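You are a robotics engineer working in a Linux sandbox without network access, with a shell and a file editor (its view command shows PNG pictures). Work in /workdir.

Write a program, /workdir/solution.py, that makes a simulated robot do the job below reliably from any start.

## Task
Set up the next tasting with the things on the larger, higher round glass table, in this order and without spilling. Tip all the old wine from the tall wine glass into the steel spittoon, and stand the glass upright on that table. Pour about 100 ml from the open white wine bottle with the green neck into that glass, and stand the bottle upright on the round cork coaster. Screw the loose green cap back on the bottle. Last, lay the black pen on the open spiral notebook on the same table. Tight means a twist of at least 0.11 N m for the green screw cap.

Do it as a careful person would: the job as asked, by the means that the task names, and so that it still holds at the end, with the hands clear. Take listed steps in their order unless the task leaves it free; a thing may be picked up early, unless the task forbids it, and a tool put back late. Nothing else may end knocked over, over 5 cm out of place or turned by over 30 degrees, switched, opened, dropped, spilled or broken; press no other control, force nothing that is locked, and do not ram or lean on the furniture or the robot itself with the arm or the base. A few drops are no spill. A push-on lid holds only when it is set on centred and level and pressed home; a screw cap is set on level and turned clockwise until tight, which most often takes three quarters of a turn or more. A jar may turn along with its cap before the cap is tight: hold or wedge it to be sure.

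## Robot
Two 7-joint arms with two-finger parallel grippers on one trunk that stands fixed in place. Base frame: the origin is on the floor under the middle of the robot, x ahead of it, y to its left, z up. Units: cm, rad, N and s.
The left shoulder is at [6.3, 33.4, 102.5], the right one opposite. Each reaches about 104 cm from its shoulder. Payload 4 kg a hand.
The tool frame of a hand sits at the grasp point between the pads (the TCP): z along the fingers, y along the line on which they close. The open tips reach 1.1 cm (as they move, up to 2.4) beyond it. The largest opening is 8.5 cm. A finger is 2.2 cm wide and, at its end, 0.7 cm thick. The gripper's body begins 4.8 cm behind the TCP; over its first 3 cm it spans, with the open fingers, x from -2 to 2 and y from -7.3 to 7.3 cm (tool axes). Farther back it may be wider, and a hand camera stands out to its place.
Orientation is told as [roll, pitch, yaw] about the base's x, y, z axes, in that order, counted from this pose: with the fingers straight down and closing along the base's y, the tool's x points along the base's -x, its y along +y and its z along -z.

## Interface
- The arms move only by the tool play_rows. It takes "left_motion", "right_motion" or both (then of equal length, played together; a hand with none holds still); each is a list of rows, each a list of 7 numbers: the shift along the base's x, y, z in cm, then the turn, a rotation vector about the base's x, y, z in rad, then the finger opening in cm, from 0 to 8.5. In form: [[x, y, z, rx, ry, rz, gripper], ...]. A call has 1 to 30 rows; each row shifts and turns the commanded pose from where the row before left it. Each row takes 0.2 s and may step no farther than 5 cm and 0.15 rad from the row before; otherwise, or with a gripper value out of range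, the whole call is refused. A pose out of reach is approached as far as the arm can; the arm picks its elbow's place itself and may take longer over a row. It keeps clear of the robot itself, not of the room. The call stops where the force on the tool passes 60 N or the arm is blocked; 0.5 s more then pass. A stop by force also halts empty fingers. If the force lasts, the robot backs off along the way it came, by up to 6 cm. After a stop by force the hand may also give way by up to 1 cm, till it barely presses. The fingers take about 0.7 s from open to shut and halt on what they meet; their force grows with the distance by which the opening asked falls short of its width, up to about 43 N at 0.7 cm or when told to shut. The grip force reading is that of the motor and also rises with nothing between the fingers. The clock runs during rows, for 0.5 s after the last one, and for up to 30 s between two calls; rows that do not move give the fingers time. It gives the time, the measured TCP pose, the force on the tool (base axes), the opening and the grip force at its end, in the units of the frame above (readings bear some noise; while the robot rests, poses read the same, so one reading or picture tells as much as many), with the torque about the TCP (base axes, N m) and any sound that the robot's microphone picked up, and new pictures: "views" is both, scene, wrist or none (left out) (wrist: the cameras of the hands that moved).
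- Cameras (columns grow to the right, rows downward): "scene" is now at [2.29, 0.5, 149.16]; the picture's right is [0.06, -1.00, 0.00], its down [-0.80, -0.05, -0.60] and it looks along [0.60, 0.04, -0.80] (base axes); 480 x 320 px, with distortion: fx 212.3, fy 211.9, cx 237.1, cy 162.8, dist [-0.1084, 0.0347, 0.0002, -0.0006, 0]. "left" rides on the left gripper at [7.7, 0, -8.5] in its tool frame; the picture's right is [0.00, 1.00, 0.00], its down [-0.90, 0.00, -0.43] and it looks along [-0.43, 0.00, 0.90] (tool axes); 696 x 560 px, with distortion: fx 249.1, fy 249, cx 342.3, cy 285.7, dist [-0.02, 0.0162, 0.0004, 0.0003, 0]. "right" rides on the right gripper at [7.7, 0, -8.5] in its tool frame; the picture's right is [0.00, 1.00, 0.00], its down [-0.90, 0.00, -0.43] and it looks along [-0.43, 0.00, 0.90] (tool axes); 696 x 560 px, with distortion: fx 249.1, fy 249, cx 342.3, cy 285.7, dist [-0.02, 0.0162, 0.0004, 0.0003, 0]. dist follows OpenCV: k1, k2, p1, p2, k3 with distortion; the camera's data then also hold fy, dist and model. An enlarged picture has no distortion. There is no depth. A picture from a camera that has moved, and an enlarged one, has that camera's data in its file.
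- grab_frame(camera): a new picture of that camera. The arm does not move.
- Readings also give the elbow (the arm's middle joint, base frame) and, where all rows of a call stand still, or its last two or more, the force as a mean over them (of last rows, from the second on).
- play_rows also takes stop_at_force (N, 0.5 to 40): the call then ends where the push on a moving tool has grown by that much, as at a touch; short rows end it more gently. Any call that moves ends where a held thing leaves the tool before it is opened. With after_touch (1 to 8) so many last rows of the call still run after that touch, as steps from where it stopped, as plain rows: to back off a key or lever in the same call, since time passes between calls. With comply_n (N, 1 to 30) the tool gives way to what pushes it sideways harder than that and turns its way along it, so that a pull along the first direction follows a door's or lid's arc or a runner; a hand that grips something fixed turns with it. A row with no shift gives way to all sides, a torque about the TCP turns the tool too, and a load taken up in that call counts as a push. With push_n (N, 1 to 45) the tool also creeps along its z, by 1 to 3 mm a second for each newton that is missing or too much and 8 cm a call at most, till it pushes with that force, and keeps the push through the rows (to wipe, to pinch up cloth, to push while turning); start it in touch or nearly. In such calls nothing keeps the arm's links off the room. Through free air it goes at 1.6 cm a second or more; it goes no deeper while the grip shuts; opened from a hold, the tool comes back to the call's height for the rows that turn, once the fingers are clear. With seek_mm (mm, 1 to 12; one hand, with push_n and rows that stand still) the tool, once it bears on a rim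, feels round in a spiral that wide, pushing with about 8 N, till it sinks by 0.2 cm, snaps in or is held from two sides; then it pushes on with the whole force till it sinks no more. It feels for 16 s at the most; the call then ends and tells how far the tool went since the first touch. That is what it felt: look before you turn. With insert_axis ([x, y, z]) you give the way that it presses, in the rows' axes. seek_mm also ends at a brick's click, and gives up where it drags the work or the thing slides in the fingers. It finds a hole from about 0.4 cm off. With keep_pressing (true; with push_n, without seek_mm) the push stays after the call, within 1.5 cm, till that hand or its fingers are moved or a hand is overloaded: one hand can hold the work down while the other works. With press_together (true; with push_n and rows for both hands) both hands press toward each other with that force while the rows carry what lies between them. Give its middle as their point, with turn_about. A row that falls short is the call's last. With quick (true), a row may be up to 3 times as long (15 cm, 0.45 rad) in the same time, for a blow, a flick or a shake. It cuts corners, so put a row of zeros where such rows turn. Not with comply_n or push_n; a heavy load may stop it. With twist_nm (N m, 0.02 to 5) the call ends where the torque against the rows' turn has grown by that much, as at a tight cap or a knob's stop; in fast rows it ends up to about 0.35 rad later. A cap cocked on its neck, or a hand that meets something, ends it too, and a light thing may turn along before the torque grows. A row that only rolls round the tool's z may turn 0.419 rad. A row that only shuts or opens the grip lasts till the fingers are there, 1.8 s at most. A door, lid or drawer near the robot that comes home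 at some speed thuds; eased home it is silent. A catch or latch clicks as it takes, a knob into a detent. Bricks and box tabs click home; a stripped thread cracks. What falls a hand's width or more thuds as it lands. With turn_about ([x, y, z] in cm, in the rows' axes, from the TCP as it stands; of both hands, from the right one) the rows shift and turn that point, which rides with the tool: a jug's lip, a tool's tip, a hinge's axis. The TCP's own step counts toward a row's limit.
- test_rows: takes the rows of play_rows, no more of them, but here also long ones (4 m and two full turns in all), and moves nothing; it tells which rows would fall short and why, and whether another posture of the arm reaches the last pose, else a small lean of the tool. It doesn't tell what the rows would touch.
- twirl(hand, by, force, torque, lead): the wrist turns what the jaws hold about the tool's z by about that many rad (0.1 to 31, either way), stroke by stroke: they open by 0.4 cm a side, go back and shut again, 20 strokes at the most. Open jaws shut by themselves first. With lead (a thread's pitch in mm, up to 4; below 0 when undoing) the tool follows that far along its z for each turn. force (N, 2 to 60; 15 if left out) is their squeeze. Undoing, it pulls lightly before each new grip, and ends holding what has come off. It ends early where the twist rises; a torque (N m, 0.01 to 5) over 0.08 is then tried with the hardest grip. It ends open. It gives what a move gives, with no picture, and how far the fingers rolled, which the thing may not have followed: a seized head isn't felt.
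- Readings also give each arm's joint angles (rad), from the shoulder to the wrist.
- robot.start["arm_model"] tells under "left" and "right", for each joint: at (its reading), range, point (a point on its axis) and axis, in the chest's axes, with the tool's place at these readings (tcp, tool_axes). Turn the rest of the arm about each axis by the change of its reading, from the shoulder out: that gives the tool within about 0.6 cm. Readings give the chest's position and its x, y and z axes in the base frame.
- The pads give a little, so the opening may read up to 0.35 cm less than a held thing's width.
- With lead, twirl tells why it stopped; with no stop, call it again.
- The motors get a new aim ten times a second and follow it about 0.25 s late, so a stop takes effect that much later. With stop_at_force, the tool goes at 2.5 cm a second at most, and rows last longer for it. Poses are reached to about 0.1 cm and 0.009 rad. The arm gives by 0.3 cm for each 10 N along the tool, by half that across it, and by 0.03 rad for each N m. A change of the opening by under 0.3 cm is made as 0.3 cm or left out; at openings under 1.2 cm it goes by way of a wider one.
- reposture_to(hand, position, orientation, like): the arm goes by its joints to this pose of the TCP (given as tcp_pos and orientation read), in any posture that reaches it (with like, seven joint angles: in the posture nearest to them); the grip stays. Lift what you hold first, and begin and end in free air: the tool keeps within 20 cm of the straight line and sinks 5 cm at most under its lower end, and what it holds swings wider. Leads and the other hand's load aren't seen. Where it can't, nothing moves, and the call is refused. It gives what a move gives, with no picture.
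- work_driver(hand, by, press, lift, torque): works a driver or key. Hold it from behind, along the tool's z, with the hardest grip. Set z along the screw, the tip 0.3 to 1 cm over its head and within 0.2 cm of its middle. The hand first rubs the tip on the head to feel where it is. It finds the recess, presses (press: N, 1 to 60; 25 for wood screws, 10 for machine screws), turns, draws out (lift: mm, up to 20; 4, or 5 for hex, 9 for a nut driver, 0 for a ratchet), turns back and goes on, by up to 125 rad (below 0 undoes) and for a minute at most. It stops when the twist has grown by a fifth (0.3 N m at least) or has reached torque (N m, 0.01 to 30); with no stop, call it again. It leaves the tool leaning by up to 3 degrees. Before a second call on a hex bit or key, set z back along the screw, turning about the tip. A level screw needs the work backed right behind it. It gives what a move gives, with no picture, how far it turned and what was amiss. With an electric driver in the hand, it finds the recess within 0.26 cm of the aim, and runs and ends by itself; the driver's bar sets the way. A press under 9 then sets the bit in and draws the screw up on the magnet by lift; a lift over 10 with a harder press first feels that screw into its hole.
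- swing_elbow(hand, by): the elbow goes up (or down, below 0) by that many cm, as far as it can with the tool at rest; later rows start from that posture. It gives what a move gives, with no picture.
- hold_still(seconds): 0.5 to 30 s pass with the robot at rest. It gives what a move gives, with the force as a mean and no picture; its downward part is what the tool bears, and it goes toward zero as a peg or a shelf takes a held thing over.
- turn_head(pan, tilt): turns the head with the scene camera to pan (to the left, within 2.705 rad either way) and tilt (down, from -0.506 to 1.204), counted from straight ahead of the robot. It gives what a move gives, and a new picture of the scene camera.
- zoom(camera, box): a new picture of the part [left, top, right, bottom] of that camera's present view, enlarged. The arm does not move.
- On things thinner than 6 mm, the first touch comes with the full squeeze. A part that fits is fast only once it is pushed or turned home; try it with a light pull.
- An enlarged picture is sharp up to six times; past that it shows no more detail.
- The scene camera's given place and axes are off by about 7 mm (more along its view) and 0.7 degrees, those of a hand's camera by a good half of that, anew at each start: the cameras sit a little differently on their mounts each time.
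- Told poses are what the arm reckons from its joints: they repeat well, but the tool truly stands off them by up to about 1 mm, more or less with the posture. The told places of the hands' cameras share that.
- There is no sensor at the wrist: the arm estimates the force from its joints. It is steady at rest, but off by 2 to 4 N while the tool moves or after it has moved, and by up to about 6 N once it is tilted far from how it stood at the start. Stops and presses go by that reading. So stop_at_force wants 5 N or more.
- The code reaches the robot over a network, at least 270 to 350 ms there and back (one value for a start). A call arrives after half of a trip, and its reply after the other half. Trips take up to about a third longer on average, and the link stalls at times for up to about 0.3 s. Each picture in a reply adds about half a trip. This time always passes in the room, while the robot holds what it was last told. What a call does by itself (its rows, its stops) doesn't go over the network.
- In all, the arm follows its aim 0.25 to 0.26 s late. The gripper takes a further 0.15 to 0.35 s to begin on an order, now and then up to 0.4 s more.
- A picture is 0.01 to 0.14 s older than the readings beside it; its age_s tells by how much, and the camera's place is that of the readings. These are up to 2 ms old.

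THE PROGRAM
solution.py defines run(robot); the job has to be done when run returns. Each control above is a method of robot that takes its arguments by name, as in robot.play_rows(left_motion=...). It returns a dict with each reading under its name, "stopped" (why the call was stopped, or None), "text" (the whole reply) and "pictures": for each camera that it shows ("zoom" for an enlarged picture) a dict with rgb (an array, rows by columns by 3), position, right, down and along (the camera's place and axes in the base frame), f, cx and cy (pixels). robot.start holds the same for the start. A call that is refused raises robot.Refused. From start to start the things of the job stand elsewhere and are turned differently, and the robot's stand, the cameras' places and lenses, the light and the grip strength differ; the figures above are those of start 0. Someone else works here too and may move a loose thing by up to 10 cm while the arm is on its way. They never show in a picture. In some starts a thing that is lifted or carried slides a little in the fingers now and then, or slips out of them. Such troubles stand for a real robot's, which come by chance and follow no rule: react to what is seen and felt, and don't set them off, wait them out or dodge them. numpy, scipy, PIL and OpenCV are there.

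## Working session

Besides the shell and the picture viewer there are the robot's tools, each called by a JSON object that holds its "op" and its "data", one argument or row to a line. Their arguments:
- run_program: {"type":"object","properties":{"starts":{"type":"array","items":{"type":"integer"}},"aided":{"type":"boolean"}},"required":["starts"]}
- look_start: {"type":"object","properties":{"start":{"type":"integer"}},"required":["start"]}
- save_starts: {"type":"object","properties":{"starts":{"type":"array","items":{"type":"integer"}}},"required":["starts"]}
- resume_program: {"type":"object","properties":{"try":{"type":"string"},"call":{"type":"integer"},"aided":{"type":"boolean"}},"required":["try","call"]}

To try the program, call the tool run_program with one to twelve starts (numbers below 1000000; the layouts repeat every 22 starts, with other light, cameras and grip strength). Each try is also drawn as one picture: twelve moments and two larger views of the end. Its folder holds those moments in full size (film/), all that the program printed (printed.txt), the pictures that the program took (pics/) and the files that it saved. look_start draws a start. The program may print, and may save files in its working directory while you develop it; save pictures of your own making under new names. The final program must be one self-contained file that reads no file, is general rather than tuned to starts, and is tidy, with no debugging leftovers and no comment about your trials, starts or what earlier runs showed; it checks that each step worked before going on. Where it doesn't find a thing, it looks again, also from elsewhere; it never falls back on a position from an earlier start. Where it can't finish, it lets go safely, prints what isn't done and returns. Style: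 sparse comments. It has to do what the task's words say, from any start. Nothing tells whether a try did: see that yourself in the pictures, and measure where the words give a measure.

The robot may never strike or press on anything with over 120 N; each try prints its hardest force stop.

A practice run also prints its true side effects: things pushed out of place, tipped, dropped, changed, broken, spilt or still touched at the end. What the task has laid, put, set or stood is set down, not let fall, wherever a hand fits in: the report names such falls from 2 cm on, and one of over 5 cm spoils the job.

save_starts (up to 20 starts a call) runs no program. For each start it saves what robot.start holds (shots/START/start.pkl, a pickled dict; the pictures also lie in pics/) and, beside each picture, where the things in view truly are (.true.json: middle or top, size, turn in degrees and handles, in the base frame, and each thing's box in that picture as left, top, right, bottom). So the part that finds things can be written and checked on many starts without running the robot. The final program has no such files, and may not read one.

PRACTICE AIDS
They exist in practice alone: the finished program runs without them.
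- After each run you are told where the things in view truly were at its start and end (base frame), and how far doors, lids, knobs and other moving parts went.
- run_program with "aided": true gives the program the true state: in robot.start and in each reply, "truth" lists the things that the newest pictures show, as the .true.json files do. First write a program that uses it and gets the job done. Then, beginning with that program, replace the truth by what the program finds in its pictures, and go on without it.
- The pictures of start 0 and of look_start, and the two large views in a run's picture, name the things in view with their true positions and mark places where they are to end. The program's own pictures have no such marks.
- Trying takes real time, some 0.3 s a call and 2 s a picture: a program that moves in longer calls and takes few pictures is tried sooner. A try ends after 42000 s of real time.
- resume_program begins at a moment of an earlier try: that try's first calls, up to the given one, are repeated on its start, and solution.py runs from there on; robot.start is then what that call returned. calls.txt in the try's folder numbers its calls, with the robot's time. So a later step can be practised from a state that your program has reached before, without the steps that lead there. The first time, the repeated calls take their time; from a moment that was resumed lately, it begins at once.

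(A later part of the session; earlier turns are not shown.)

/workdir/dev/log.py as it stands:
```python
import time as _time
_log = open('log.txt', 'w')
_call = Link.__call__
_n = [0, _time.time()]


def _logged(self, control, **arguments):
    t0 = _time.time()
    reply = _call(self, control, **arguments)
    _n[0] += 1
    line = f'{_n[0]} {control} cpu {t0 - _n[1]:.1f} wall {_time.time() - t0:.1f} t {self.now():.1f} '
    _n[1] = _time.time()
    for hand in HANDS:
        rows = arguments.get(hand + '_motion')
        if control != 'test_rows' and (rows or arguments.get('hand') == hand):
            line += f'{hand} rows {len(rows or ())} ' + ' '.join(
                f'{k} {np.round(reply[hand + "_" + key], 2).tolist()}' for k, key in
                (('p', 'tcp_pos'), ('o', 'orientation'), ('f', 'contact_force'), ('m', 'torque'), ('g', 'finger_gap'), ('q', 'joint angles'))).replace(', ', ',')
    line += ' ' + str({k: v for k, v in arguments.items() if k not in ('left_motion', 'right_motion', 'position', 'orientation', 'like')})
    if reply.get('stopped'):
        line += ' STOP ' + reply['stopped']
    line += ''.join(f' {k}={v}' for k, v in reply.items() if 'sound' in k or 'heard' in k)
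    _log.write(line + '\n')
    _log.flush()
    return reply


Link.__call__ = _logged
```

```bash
                arm.move(shifted(arm.aim, .4 * UP))
                arm.fingers(arm.width + 1.2)
                arm.play([rolled(arm.aim, -a) for a in np.linspace(15, 270, 18)])
                arm.fingers(0)
            arm.play([arm.aim] * 4 + [rolled(arm.aim, a) for a in (*range(10, 91, 10), 90)], push_n=15)
            after = self.label()
            a, b = (np.diff(x, axis=1) for x in (before, after))
            both = np.isfinite(a + b)
            likeness = np.corrcoef(a[both], b[both])[0, 1] if both.sum() > 300 else np.nan
            print(f'stroke {stroke} depth {depth():.2f} like {likeness:.2f} n {both.sum()} f {arm.reading("contact_force")[2]} m {arm.reading("torque")[2]}')
            if likeness < .5:
                return
            before = after
        raise GiveUp('the cap does not get tight')

    @staticmethod
    def pen_grasps():
        """Tool poses in the pen's frame, and what each costs."""
        fingers = hand_balls(GRASPS['pen'][0])
        for along, side, tilt, lean in product((0, -2, 2, -4, 4), (0, 180), (0, -15, 15, -30, 30), (0, -7, 7)):
            grasp = pose((0, 0, 0), hanging_hand(side) @ turn((0, 1, 0), tilt) @ turn((1, 0, 0), lean))
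            corners = carry(grasp, [(x, y, fingertip(GRASPS['pen'][1])) for x in (-1.1, 1.1) for y in (-1.7, 1.7)])
            touch = carry(grasp, (np.sign(tilt) * -.8, 0, fingertip(GRASPS['pen'][1]) - .4))
            yield shifted(grasp, (along - touch[0], -touch[1], .15 - corners[:, 2].min())), along ** 2 / 3 + abs(tilt) / 6 + abs(lean)

    def laying_options(self, grip, skip):
        """Ways to lay the pen on the pad, over the table."""
        scene, options = self.scene, []
        load, fingers = place_balls(grip, shape_balls('pen')), hand_balls(GRASPS['pen'][0])
        for x, y, yaw, roll in product((-5.5, -8, -10.5), (-5, -2.5, 0, 2.5, 5), range(0, 360, 20), (0, -22, 22)):
            flat = pose((x, y, PAGE_H + .3), turn(UP, yaw))
            ends = carry(flat, [(-PEN_LENGTH / 2, 0, 0), (PEN_LENGTH / 2, 0, 0)])
            margin = min(np.min(-ends[:, 0] - 1.5), np.min(np.array(BOOK_SIZE) / 2 - np.abs(ends[:, :2])))
            place = scene.places['notebook'] @ flat @ pose(PEN_R * UP, turn((1, 0, 0), roll)) @ pose(-PEN_R * UP)
            out, down = apart(place[:3, 3], scene.spot('table')), place @ np.linalg.inv(grip)
            if margin > .8 and out < TABLE_R - 2 and down[0, 2] > -.3:
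                down = shifted(down, max(0, TABLE_Z + PAGE_H + .3 - lowest(down, fingers)) * UP)
                legs = [Leg([shifted(down, 5 * UP), down], GRASPS['pen'][0], load, ('notebook', *skip)),
                        Leg([down, down @ pose((0, 0, -BACK_OFF))], GRASPS['pen'][0], None, ('notebook', *skip))]
                options.append(Option(legs, max(0, 3 - margin) * 2 + max(0, out - 20) + abs(roll) / 4))
        return options

    def pen_offers(self):
        """Grasps from which the pen can be laid on the pad: the arm that does best, and its options."""
        place, (gap, width), best = self.scene.places['pen'], GRASPS['pen'], (np.inf, None, [])
        options = []
        for local, cost in self.pen_grasps():
            grasp = place @ local
            reach = [shifted(grasp @ pose((0, 0, -4)), 3 * UP), grasp @ pose((0, 0, -1.5)), grasp]
            options.append(Option([Leg(reach, gap, None, ('pen',)), Leg([grasp, shifted(grasp, 3 * UP)], width, None, ('pen',))],
                                  cost, np.linalg.inv(local)))
        for arm in (self.right, self.left):
            offers = []
            for option in self.planner.rank(arm, options, 8, HANGING):
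                if len(offers) < 3 and option.cost < best[0]:
                    lays = self.planner.rank(arm, self.laying_options(option.tag, ('arm', 'pen')), 2, HANGING)
                    offers += [option._replace(cost=option.cost + lays[1].cost)] if len(lays) == 2 else []
            if offers and min(o.cost for o in offers) < best[0]:
                best = (min(o.cost for o in offers), arm, offers)
        return best[1:]

    def from_pen(self, spots, reach):
        """The distances from the spots to points along the pen."""
        points = carry(self.scene.places['pen'], [(x, 0, 0) for x in np.linspace(-reach, reach, 15)])
        return np.linalg.norm((spots[..., None, :] - points)[..., :2], axis=-1)

    def free_pen(self):
        self.move_spittoon(lambda spots: self.from_home(spots) + 3 * np.maximum(0, 13 - self.from_pen(spots, 2).max(-1)) ** 2)

    def pen_on_pad(self):
        x, y, _ = carry(np.linalg.inv(self.scene.places['notebook']), self.scene.spot('pen'))
        return -BOOK_SIZE[0] / 2 + 2 < x < -2 and abs(y) < BOOK_SIZE[1] / 2 - 2

    def lay_pen(self):
        scene = self.scene
        if self.right.held == 'spittoon':
            self.free_pen()
        if not self.holder('pen'):
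            self.locate('pen')
            if self.pen_on_pad():
                return
            pinned = self.from_pen(scene.spot('spittoon'), PEN_LENGTH / 2).min() < SPITTOON_FOOT_R + PEN_R + .2
            arm, options = (None, []) if pinned else self.pen_offers()
            if not arm:
                self.free_pen()
                self.locate('pen')
                arm, options = self.pen_offers()
            if not arm:
                raise Trouble('there is no room to take the pen')
            if arm is self.left:
                self.planner.retreat(self.right, HANGING)
            self.take(arm, 'pen', options, HANGING)
        arm = self.holder('pen')
        if 'notebook' in scene.lost:
            self.locate('notebook')
        planned = scene.places['notebook']
        down = self.planner.begin(arm, self.laying_options(arm.grip, ()), 'the notebook', HANGING).legs[0].keys[1]
        self.check_grip(arm)
        scene.inspect('notebook', [arm.name, 'scene'])
        arm.move(scene.places['notebook'] @ np.linalg.inv(planned) @ down, step=1.2)
        self.let_go(arm, TABLE_Z + PAGE_H)
        scene.inspect('pen', [arm.name])
        if not self.pen_on_pad():
            raise Trouble('the pen does not lie on the page')
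        if arm is self.left:
            self.planner.retreat(arm, HANGING)

    def withdraw(self):
        for arm in self.arms.values():
            if not arm.held:
                self.planner.retreat(arm, HANGING)

    def steps(self):
        return [(self.survey, 'finding the things'),
                (self.clear_coaster, 'making room on the coaster'),
                (self.empty_glass, 'tipping the old wine into the spittoon'),
                (self.stand_glass, 'standing the glass on the table'),
                (self.pour, 'pouring 100 ml'),
                (self.stand_bottle, 'standing the bottle on the coaster'),
                (self.cap_bottle, 'screwing the cap on'),
                (self.lay_pen, 'laying the pen on the notebook'),
                (self.return_spittoon, 'seeing that the spittoon is in its place'),
                (self.withdraw, 'taking the hands away')]

    def attempt(self, step, times=4):
        """Returns what went wrong last, or None once the step has worked."""
        for _ in range(times):
            try:
                for arm in self.arms.values():
                    self.check_grip(arm)
                return step()
            except Trouble as trouble:
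                print('trouble', step.__name__, self.link.now(), trouble)
                reason = trouble
            except GiveUp as trouble:
                return trouble
        return reason


def run(robot):
    job = Tasting(robot)
    steps = job.steps()
    for i, (step, _) in enumerate(steps):
        reason = job.attempt(step)
        print('done', step.__name__, job.link.now())
        if reason:
            print(f'Stopped because {reason}. Not done: {"; ".join(words for _, words in steps[i:])}.')
            if 'table' in job.scene.places and (job.attempt(job.put_down, 2) or job.attempt(job.withdraw, 1)):
                print('The hands could not be brought clear.')
            return
    print(f'The tasting is set up, with about {job.poured:.0f} ml in the glass.')
E
python3 - <<'E'
p='src/10_head.py'; s=open(p).read()
s=s.replace("""BOTTLE_GRASP, CAP_GRASP = 12., 2.7
MEASURE = 100.
""","""GLASS_GRASP, BOTTLE_GRASP, CAP_GRASP, BACK_OFF = 6.3, 12., 2.7, 9.
# Pouring: ml wanted and by how much less will do, the bottle's range of tilt, and how long the wine runs on (s).
MEASURE, SHORTFALL = 100., 12.
FIRST_TILT, LAST_TILT, POUR_LAG = 72., 97., 1.
""")
s=s.replace('''def carry(m, points):''','''def rolled(m, degrees):
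    return m @ pose((0, 0, 0), turn(UP, degrees))


def carry(m, points):''')
open(p,'w').write(s)
p='src/40_scene.py'; s=open(p).read()
s=s.replace("self.places[name] @ pose((0, 0, 0), turn(UP, 180))","rolled(self.places[name], 180)")
open(p,'w').write(s)
p='fake.py'; s=open(p).read()
i=s.index('def mock(')
s=s[:i]+'''def mock(s,verbose=True,edit=None):
    V,sc,th=calibrated(s); st=load(s)[3]; f=Fake(st); job=f.job=Tasting(f); S=job.scene
    S.places=dict(sc.places); t=th['black ballpoint pen']; S.places['pen']=pose(at(t['centre'],66),turn(UP,t['yaw']+90))
    if sc.ink(V)>0: S.places['notebook']=rolled(S.places['notebook'],180)
    if edit: edit(S)
    S.watch=S.overview=lambda *a:[]; S.inspect=lambda *a,**k:[]; S.in_hand=S.confirm=S.find=lambda *a:True; S.close_up=lambda *a:[]
    job.side_view=lambda:None
    def dose(arm,tilted): arm.move(*[tilted(t) for t in (80,92)]); job.poured=100; f.tp=f.r['time_s']
    job.dose=dose; cnt=[0]; L=np.random.rand(40,40)
    def label(): cnt[0]+=1; return L if cnt[0]<6 else np.random.rand(40,40)
    job.label=label
    take=job.take
    def take2(arm,name,*a,**k): f.width=GRASPS[name][1]; return take(arm,name,*a,**k)
    job.take=take2
    begin=job.planner.begin; log=[]
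    def begin2(arm,options,what,*a,**k):
        t0=time.process_time(); o=begin(arm,options,what,*a,**k); log.append(f'{what.split()[-1][:3]}{arm.name[0].upper()}:{o.cost:.0f}'+('' if a or 'place' in what or what in('the glass','the spittoon') else '*')); return o
    job.planner.begin=begin2
    job.views_from_above(0); t0=time.process_time(); f.tp=0
    sol.print=lambda *a:log.append('\\n    '+' '.join(map(str,a))) if a[0]=='trouble' else None
    for step,_ in job.steps()[1:]:
        r=job.attempt(step,2)
        if r: log.append(f'\\n    FAIL {step.__name__}: {r}'); break
    g=S.places.get('glass')
    print(s,f'{time.process_time()-t0:.0f}s calls {f.calls} t{f.tp:.0f}+{f.r["time_s"]-f.tp:.0f}',(g[:2,3]-S.spot('table')[:2]).round() if g is not None else '',' '.join(log),flush=True)
    return job
if __name__=='__main__':
    for s in [int(a) for a in sys.argv[1:]] or STARTS: mock(s)
'''
s=s.replace("rows[-1][6] or (GRASPS[a.held][1] if a.held else s.width)","rows[-1][6] or (a.width if a.held else s.width)")
open(p,'w').write(s)
E
cat > mockall.sh <<'E'
cd /workdir/dev; ./build.sh dev/log.py; export OMP_NUM_THREADS=1; python3 fake.py 22 23 24 25 26 27 28 29 30 31 32 > /tmp/m1.txt 2>&1 &  python3 fake.py 33 34 35 36 37 38 39 41 42 43 > /tmp/m2.txt 2>&1; wait; cat /tmp/m1.txt /tmp/m2.txt | cut -c1-200
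E
bash mockall.sh
```

```text
22 0s calls 9 t0+27 [ -8. -17.] 
    trouble empty_glass 24.150000000000002 there is no clear way back for the left hand 
    trouble empty_glass 27.45 there is no clear way back for the left hand 
    FAIL empty_glass: there is no clear way back for the left hand
23 0s calls 9 t0+27 [ -8. -17.] 
    trouble empty_glass 23.750000000000004 there is no clear way back for the left hand 
    trouble empty_glass 27.05 there is no clear way back for the left hand 
    FAIL empty_glass: there is no clear way back for the left hand
24 0s calls 9 t0+27 [ -8. -17.] 
    trouble empty_glass 23.550000000000004 there is no clear way back for the left hand 
    trouble empty_glass 26.85 there is no clear way back for the left hand 
    FAIL empty_glass: there is no clear way back for the left hand
25 0s calls 9 t0+27 [-16. -12.] 
    trouble empty_glass 23.550000000000004 there is no clear way back for the left hand 
    trouble empty_glass 26.85 there is no clear way back for the left hand 
    FAIL empty_glass: there is no clear way back for the left hand
26 0s calls 9 t0+26 [-14. -15.] 
    trouble empty_glass 22.750000000000004 there is no clear way back for the left hand 
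    trouble empty_glass 26.05 there is no clear way back for the left hand 
    FAIL empty_glass: there is no clear way back for the left hand
27 0s calls 9 t0+27 [ -8. -17.] 
    trouble empty_glass 23.750000000000004 there is no clear way back for the left hand 
    trouble empty_glass 27.05 there is no clear way back for the left hand 
    FAIL empty_glass: there is no clear way back for the left hand
28 0s calls 9 t0+27 [-14. -13.] 
    trouble empty_glass 24.150000000000002 there is no clear way back for the left hand 
    trouble empty_glass 27.45 there is no clear way back for the left hand 
    FAIL empty_glass: there is no clear way back for the left hand
29 0s calls 12 t0+38 [-17. -13.] 
    trouble empty_glass 34.949999999999996 there is no clear way back for the right hand 
    trouble empty_glass 38.24999999999999 there is no clear way back for the right hand 
    FAIL empty_glass: there is no clear way back for the right hand
30 12s calls 76 t113+115 [-19. -10.] glaR:0 spiR:33 glaR:14 botL:18 glaR:11 glaL:65 botL:1 capL:21 botL:159 spiR:0 spiR:0 
    trouble lay_pen 209.30000000000015 there is no room to take the pen spiR:0 spiR:0 
    trouble lay_pen 227.90000000000018 there is no room to take the pen 
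    FAIL lay_pen: there is no room to take the pen
31 10s calls 71 t118+115 [  1. -21.] glaR:0 spiR:33 glaR:60 botL:0 glaR:11 glaL:58 botL:1 capL:21 botL:159 penR:83 notR:10
32 9s calls 73 t113+114 [-15. -12.] glaR:5 spiR:33 glaR:85 botL:19 glaR:11 glaL:77 botL:1 capL:21 botL:159 penR:67 notR:6
33 0s calls 9 t0+28 [-13. -17.] 
    trouble empty_glass 24.35 there is no clear way back for the left hand 
    trouble empty_glass 27.65 there is no clear way back for the left hand 
    FAIL empty_glass: there is no clear way back for the left hand
34 0s calls 9 t0+27 [-14. -16.] 
    trouble empty_glass 23.950000000000003 there is no clear way back for the left hand 
    trouble empty_glass 27.25 there is no clear way back for the left hand 
    FAIL empty_glass: there is no clear way back for the left hand
35 10s calls 78 t121+120 [-18. -12.] glaR:7 spiR:33 glaR:40 botL:2 glaR:11 glaL:72 botL:1 capL:21 botL:184 penR:91 notR:6 
    trouble withdraw 237.90000000000015 there is no clear way back for the left hand 
    trouble withdraw 241.20000000000016 there is no clear way back for the left hand 
    FAIL withdraw: there is no clear way back for the left hand
36 0s calls 9 t0+27 [-13. -17.] 
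    trouble empty_glass 23.750000000000004 there is no clear way back for the left hand 
    trouble empty_glass 27.05 there is no clear way back for the left hand 
    FAIL empty_glass: there is no clear way back for the left hand
37 0s calls 9 t0+27 [-13. -14.] 
    trouble empty_glass 23.950000000000003 there is no clear way back for the left hand 
    trouble empty_glass 27.25 there is no clear way back for the left hand 
    FAIL empty_glass: there is no clear way back for the left hand
38 0s calls 9 t0+27 [-12. -18.] 
    trouble empty_glass 23.750000000000004 there is no clear way back for the left hand 
    trouble empty_glass 27.05 there is no clear way back for the left hand 
    FAIL empty_glass: there is no clear way back for the left hand
39 0s calls 9 t0+27 [-13. -14.] 
    trouble empty_glass 23.750000000000004 there is no clear way back for the left hand 
    trouble empty_glass 27.05 there is no clear way back for the left hand 
    FAIL empty_glass: there is no clear way back for the left hand
41 13s calls 96 t125+156 [-21.  -6.] spiR:0 spiR:30 glaR:0 spiR:34 glaR:2 botL:2 glaR:11 glaL:58 botL:3 capL:21 botL:159* botL:159 penR:115 notR:14 spiR:0 spiR:29 
    trouble return_spittoon 265.70000000000016 the spittoon is not back in its place spiR:0 spiR:29 
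    trouble return_spittoon 280.9000000000002 the spittoon is not back in its place 
    FAIL return_spittoon: the spittoon is not back in its place
42 0s calls 12 t0+38 [ 12. -14.] 
    trouble empty_glass 34.75 there is no clear way back for the right hand 
    trouble empty_glass 38.05 there is no clear way back for the right hand 
    FAIL empty_glass: there is no clear way back for the right hand
43 0s calls 9 t0+27 [-15. -16.] 
    trouble empty_glass 23.35 there is no clear way back for the left hand 
    trouble empty_glass 26.65 there is no clear way back for the left hand 
    FAIL empty_glass: there is no clear way back for the left hand
```

```bash
cd /workdir; wc -l dev/src/*.py; cat dev/build.sh; cat dev/mockall.sh
```

```text
  286 dev/src/10_head.py
  307 dev/src/20_arm.py
  120 dev/src/30_view.py
  209 dev/src/35_fit.py
  195 dev/src/40_scene.py
  156 dev/src/50_steps.py
  234 dev/src/60_job.py
  210 dev/src/70_finish.py
 1717 total
#!/bin/bash
# usage: build.sh [extra files appended]
cd /workdir; python3 - "$@" <<'P'
import glob,sys
parts=[open(f).read().strip('\n') for f in sorted(glob.glob('dev/src/*.py'))]
parts=[('\n\n\n'.join(parts)).replace('\n\n\n    def ','\n\n    def ')]
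open('dev/sol.py','w').write('\n\n\n'.join(parts)+'\n')
parts+=[open(f).read().strip('\n') for f in sys.argv[1:]]
open('solution.py','w').write('\n\n\n'.join(parts)+'\n')
P
cd /workdir/dev; ./build.sh dev/log.py; export OMP_NUM_THREADS=1; python3 fake.py 22 23 24 25 26 27 28 29 30 31 32 > /tmp/m1.txt 2>&1 &  python3 fake.py 33 34 35 36 37 38 39 41 42 43 > /tmp/m2.txt 2>&1; wait; cat /tmp/m1.txt /tmp/m2.txt | cut -c1-200
```

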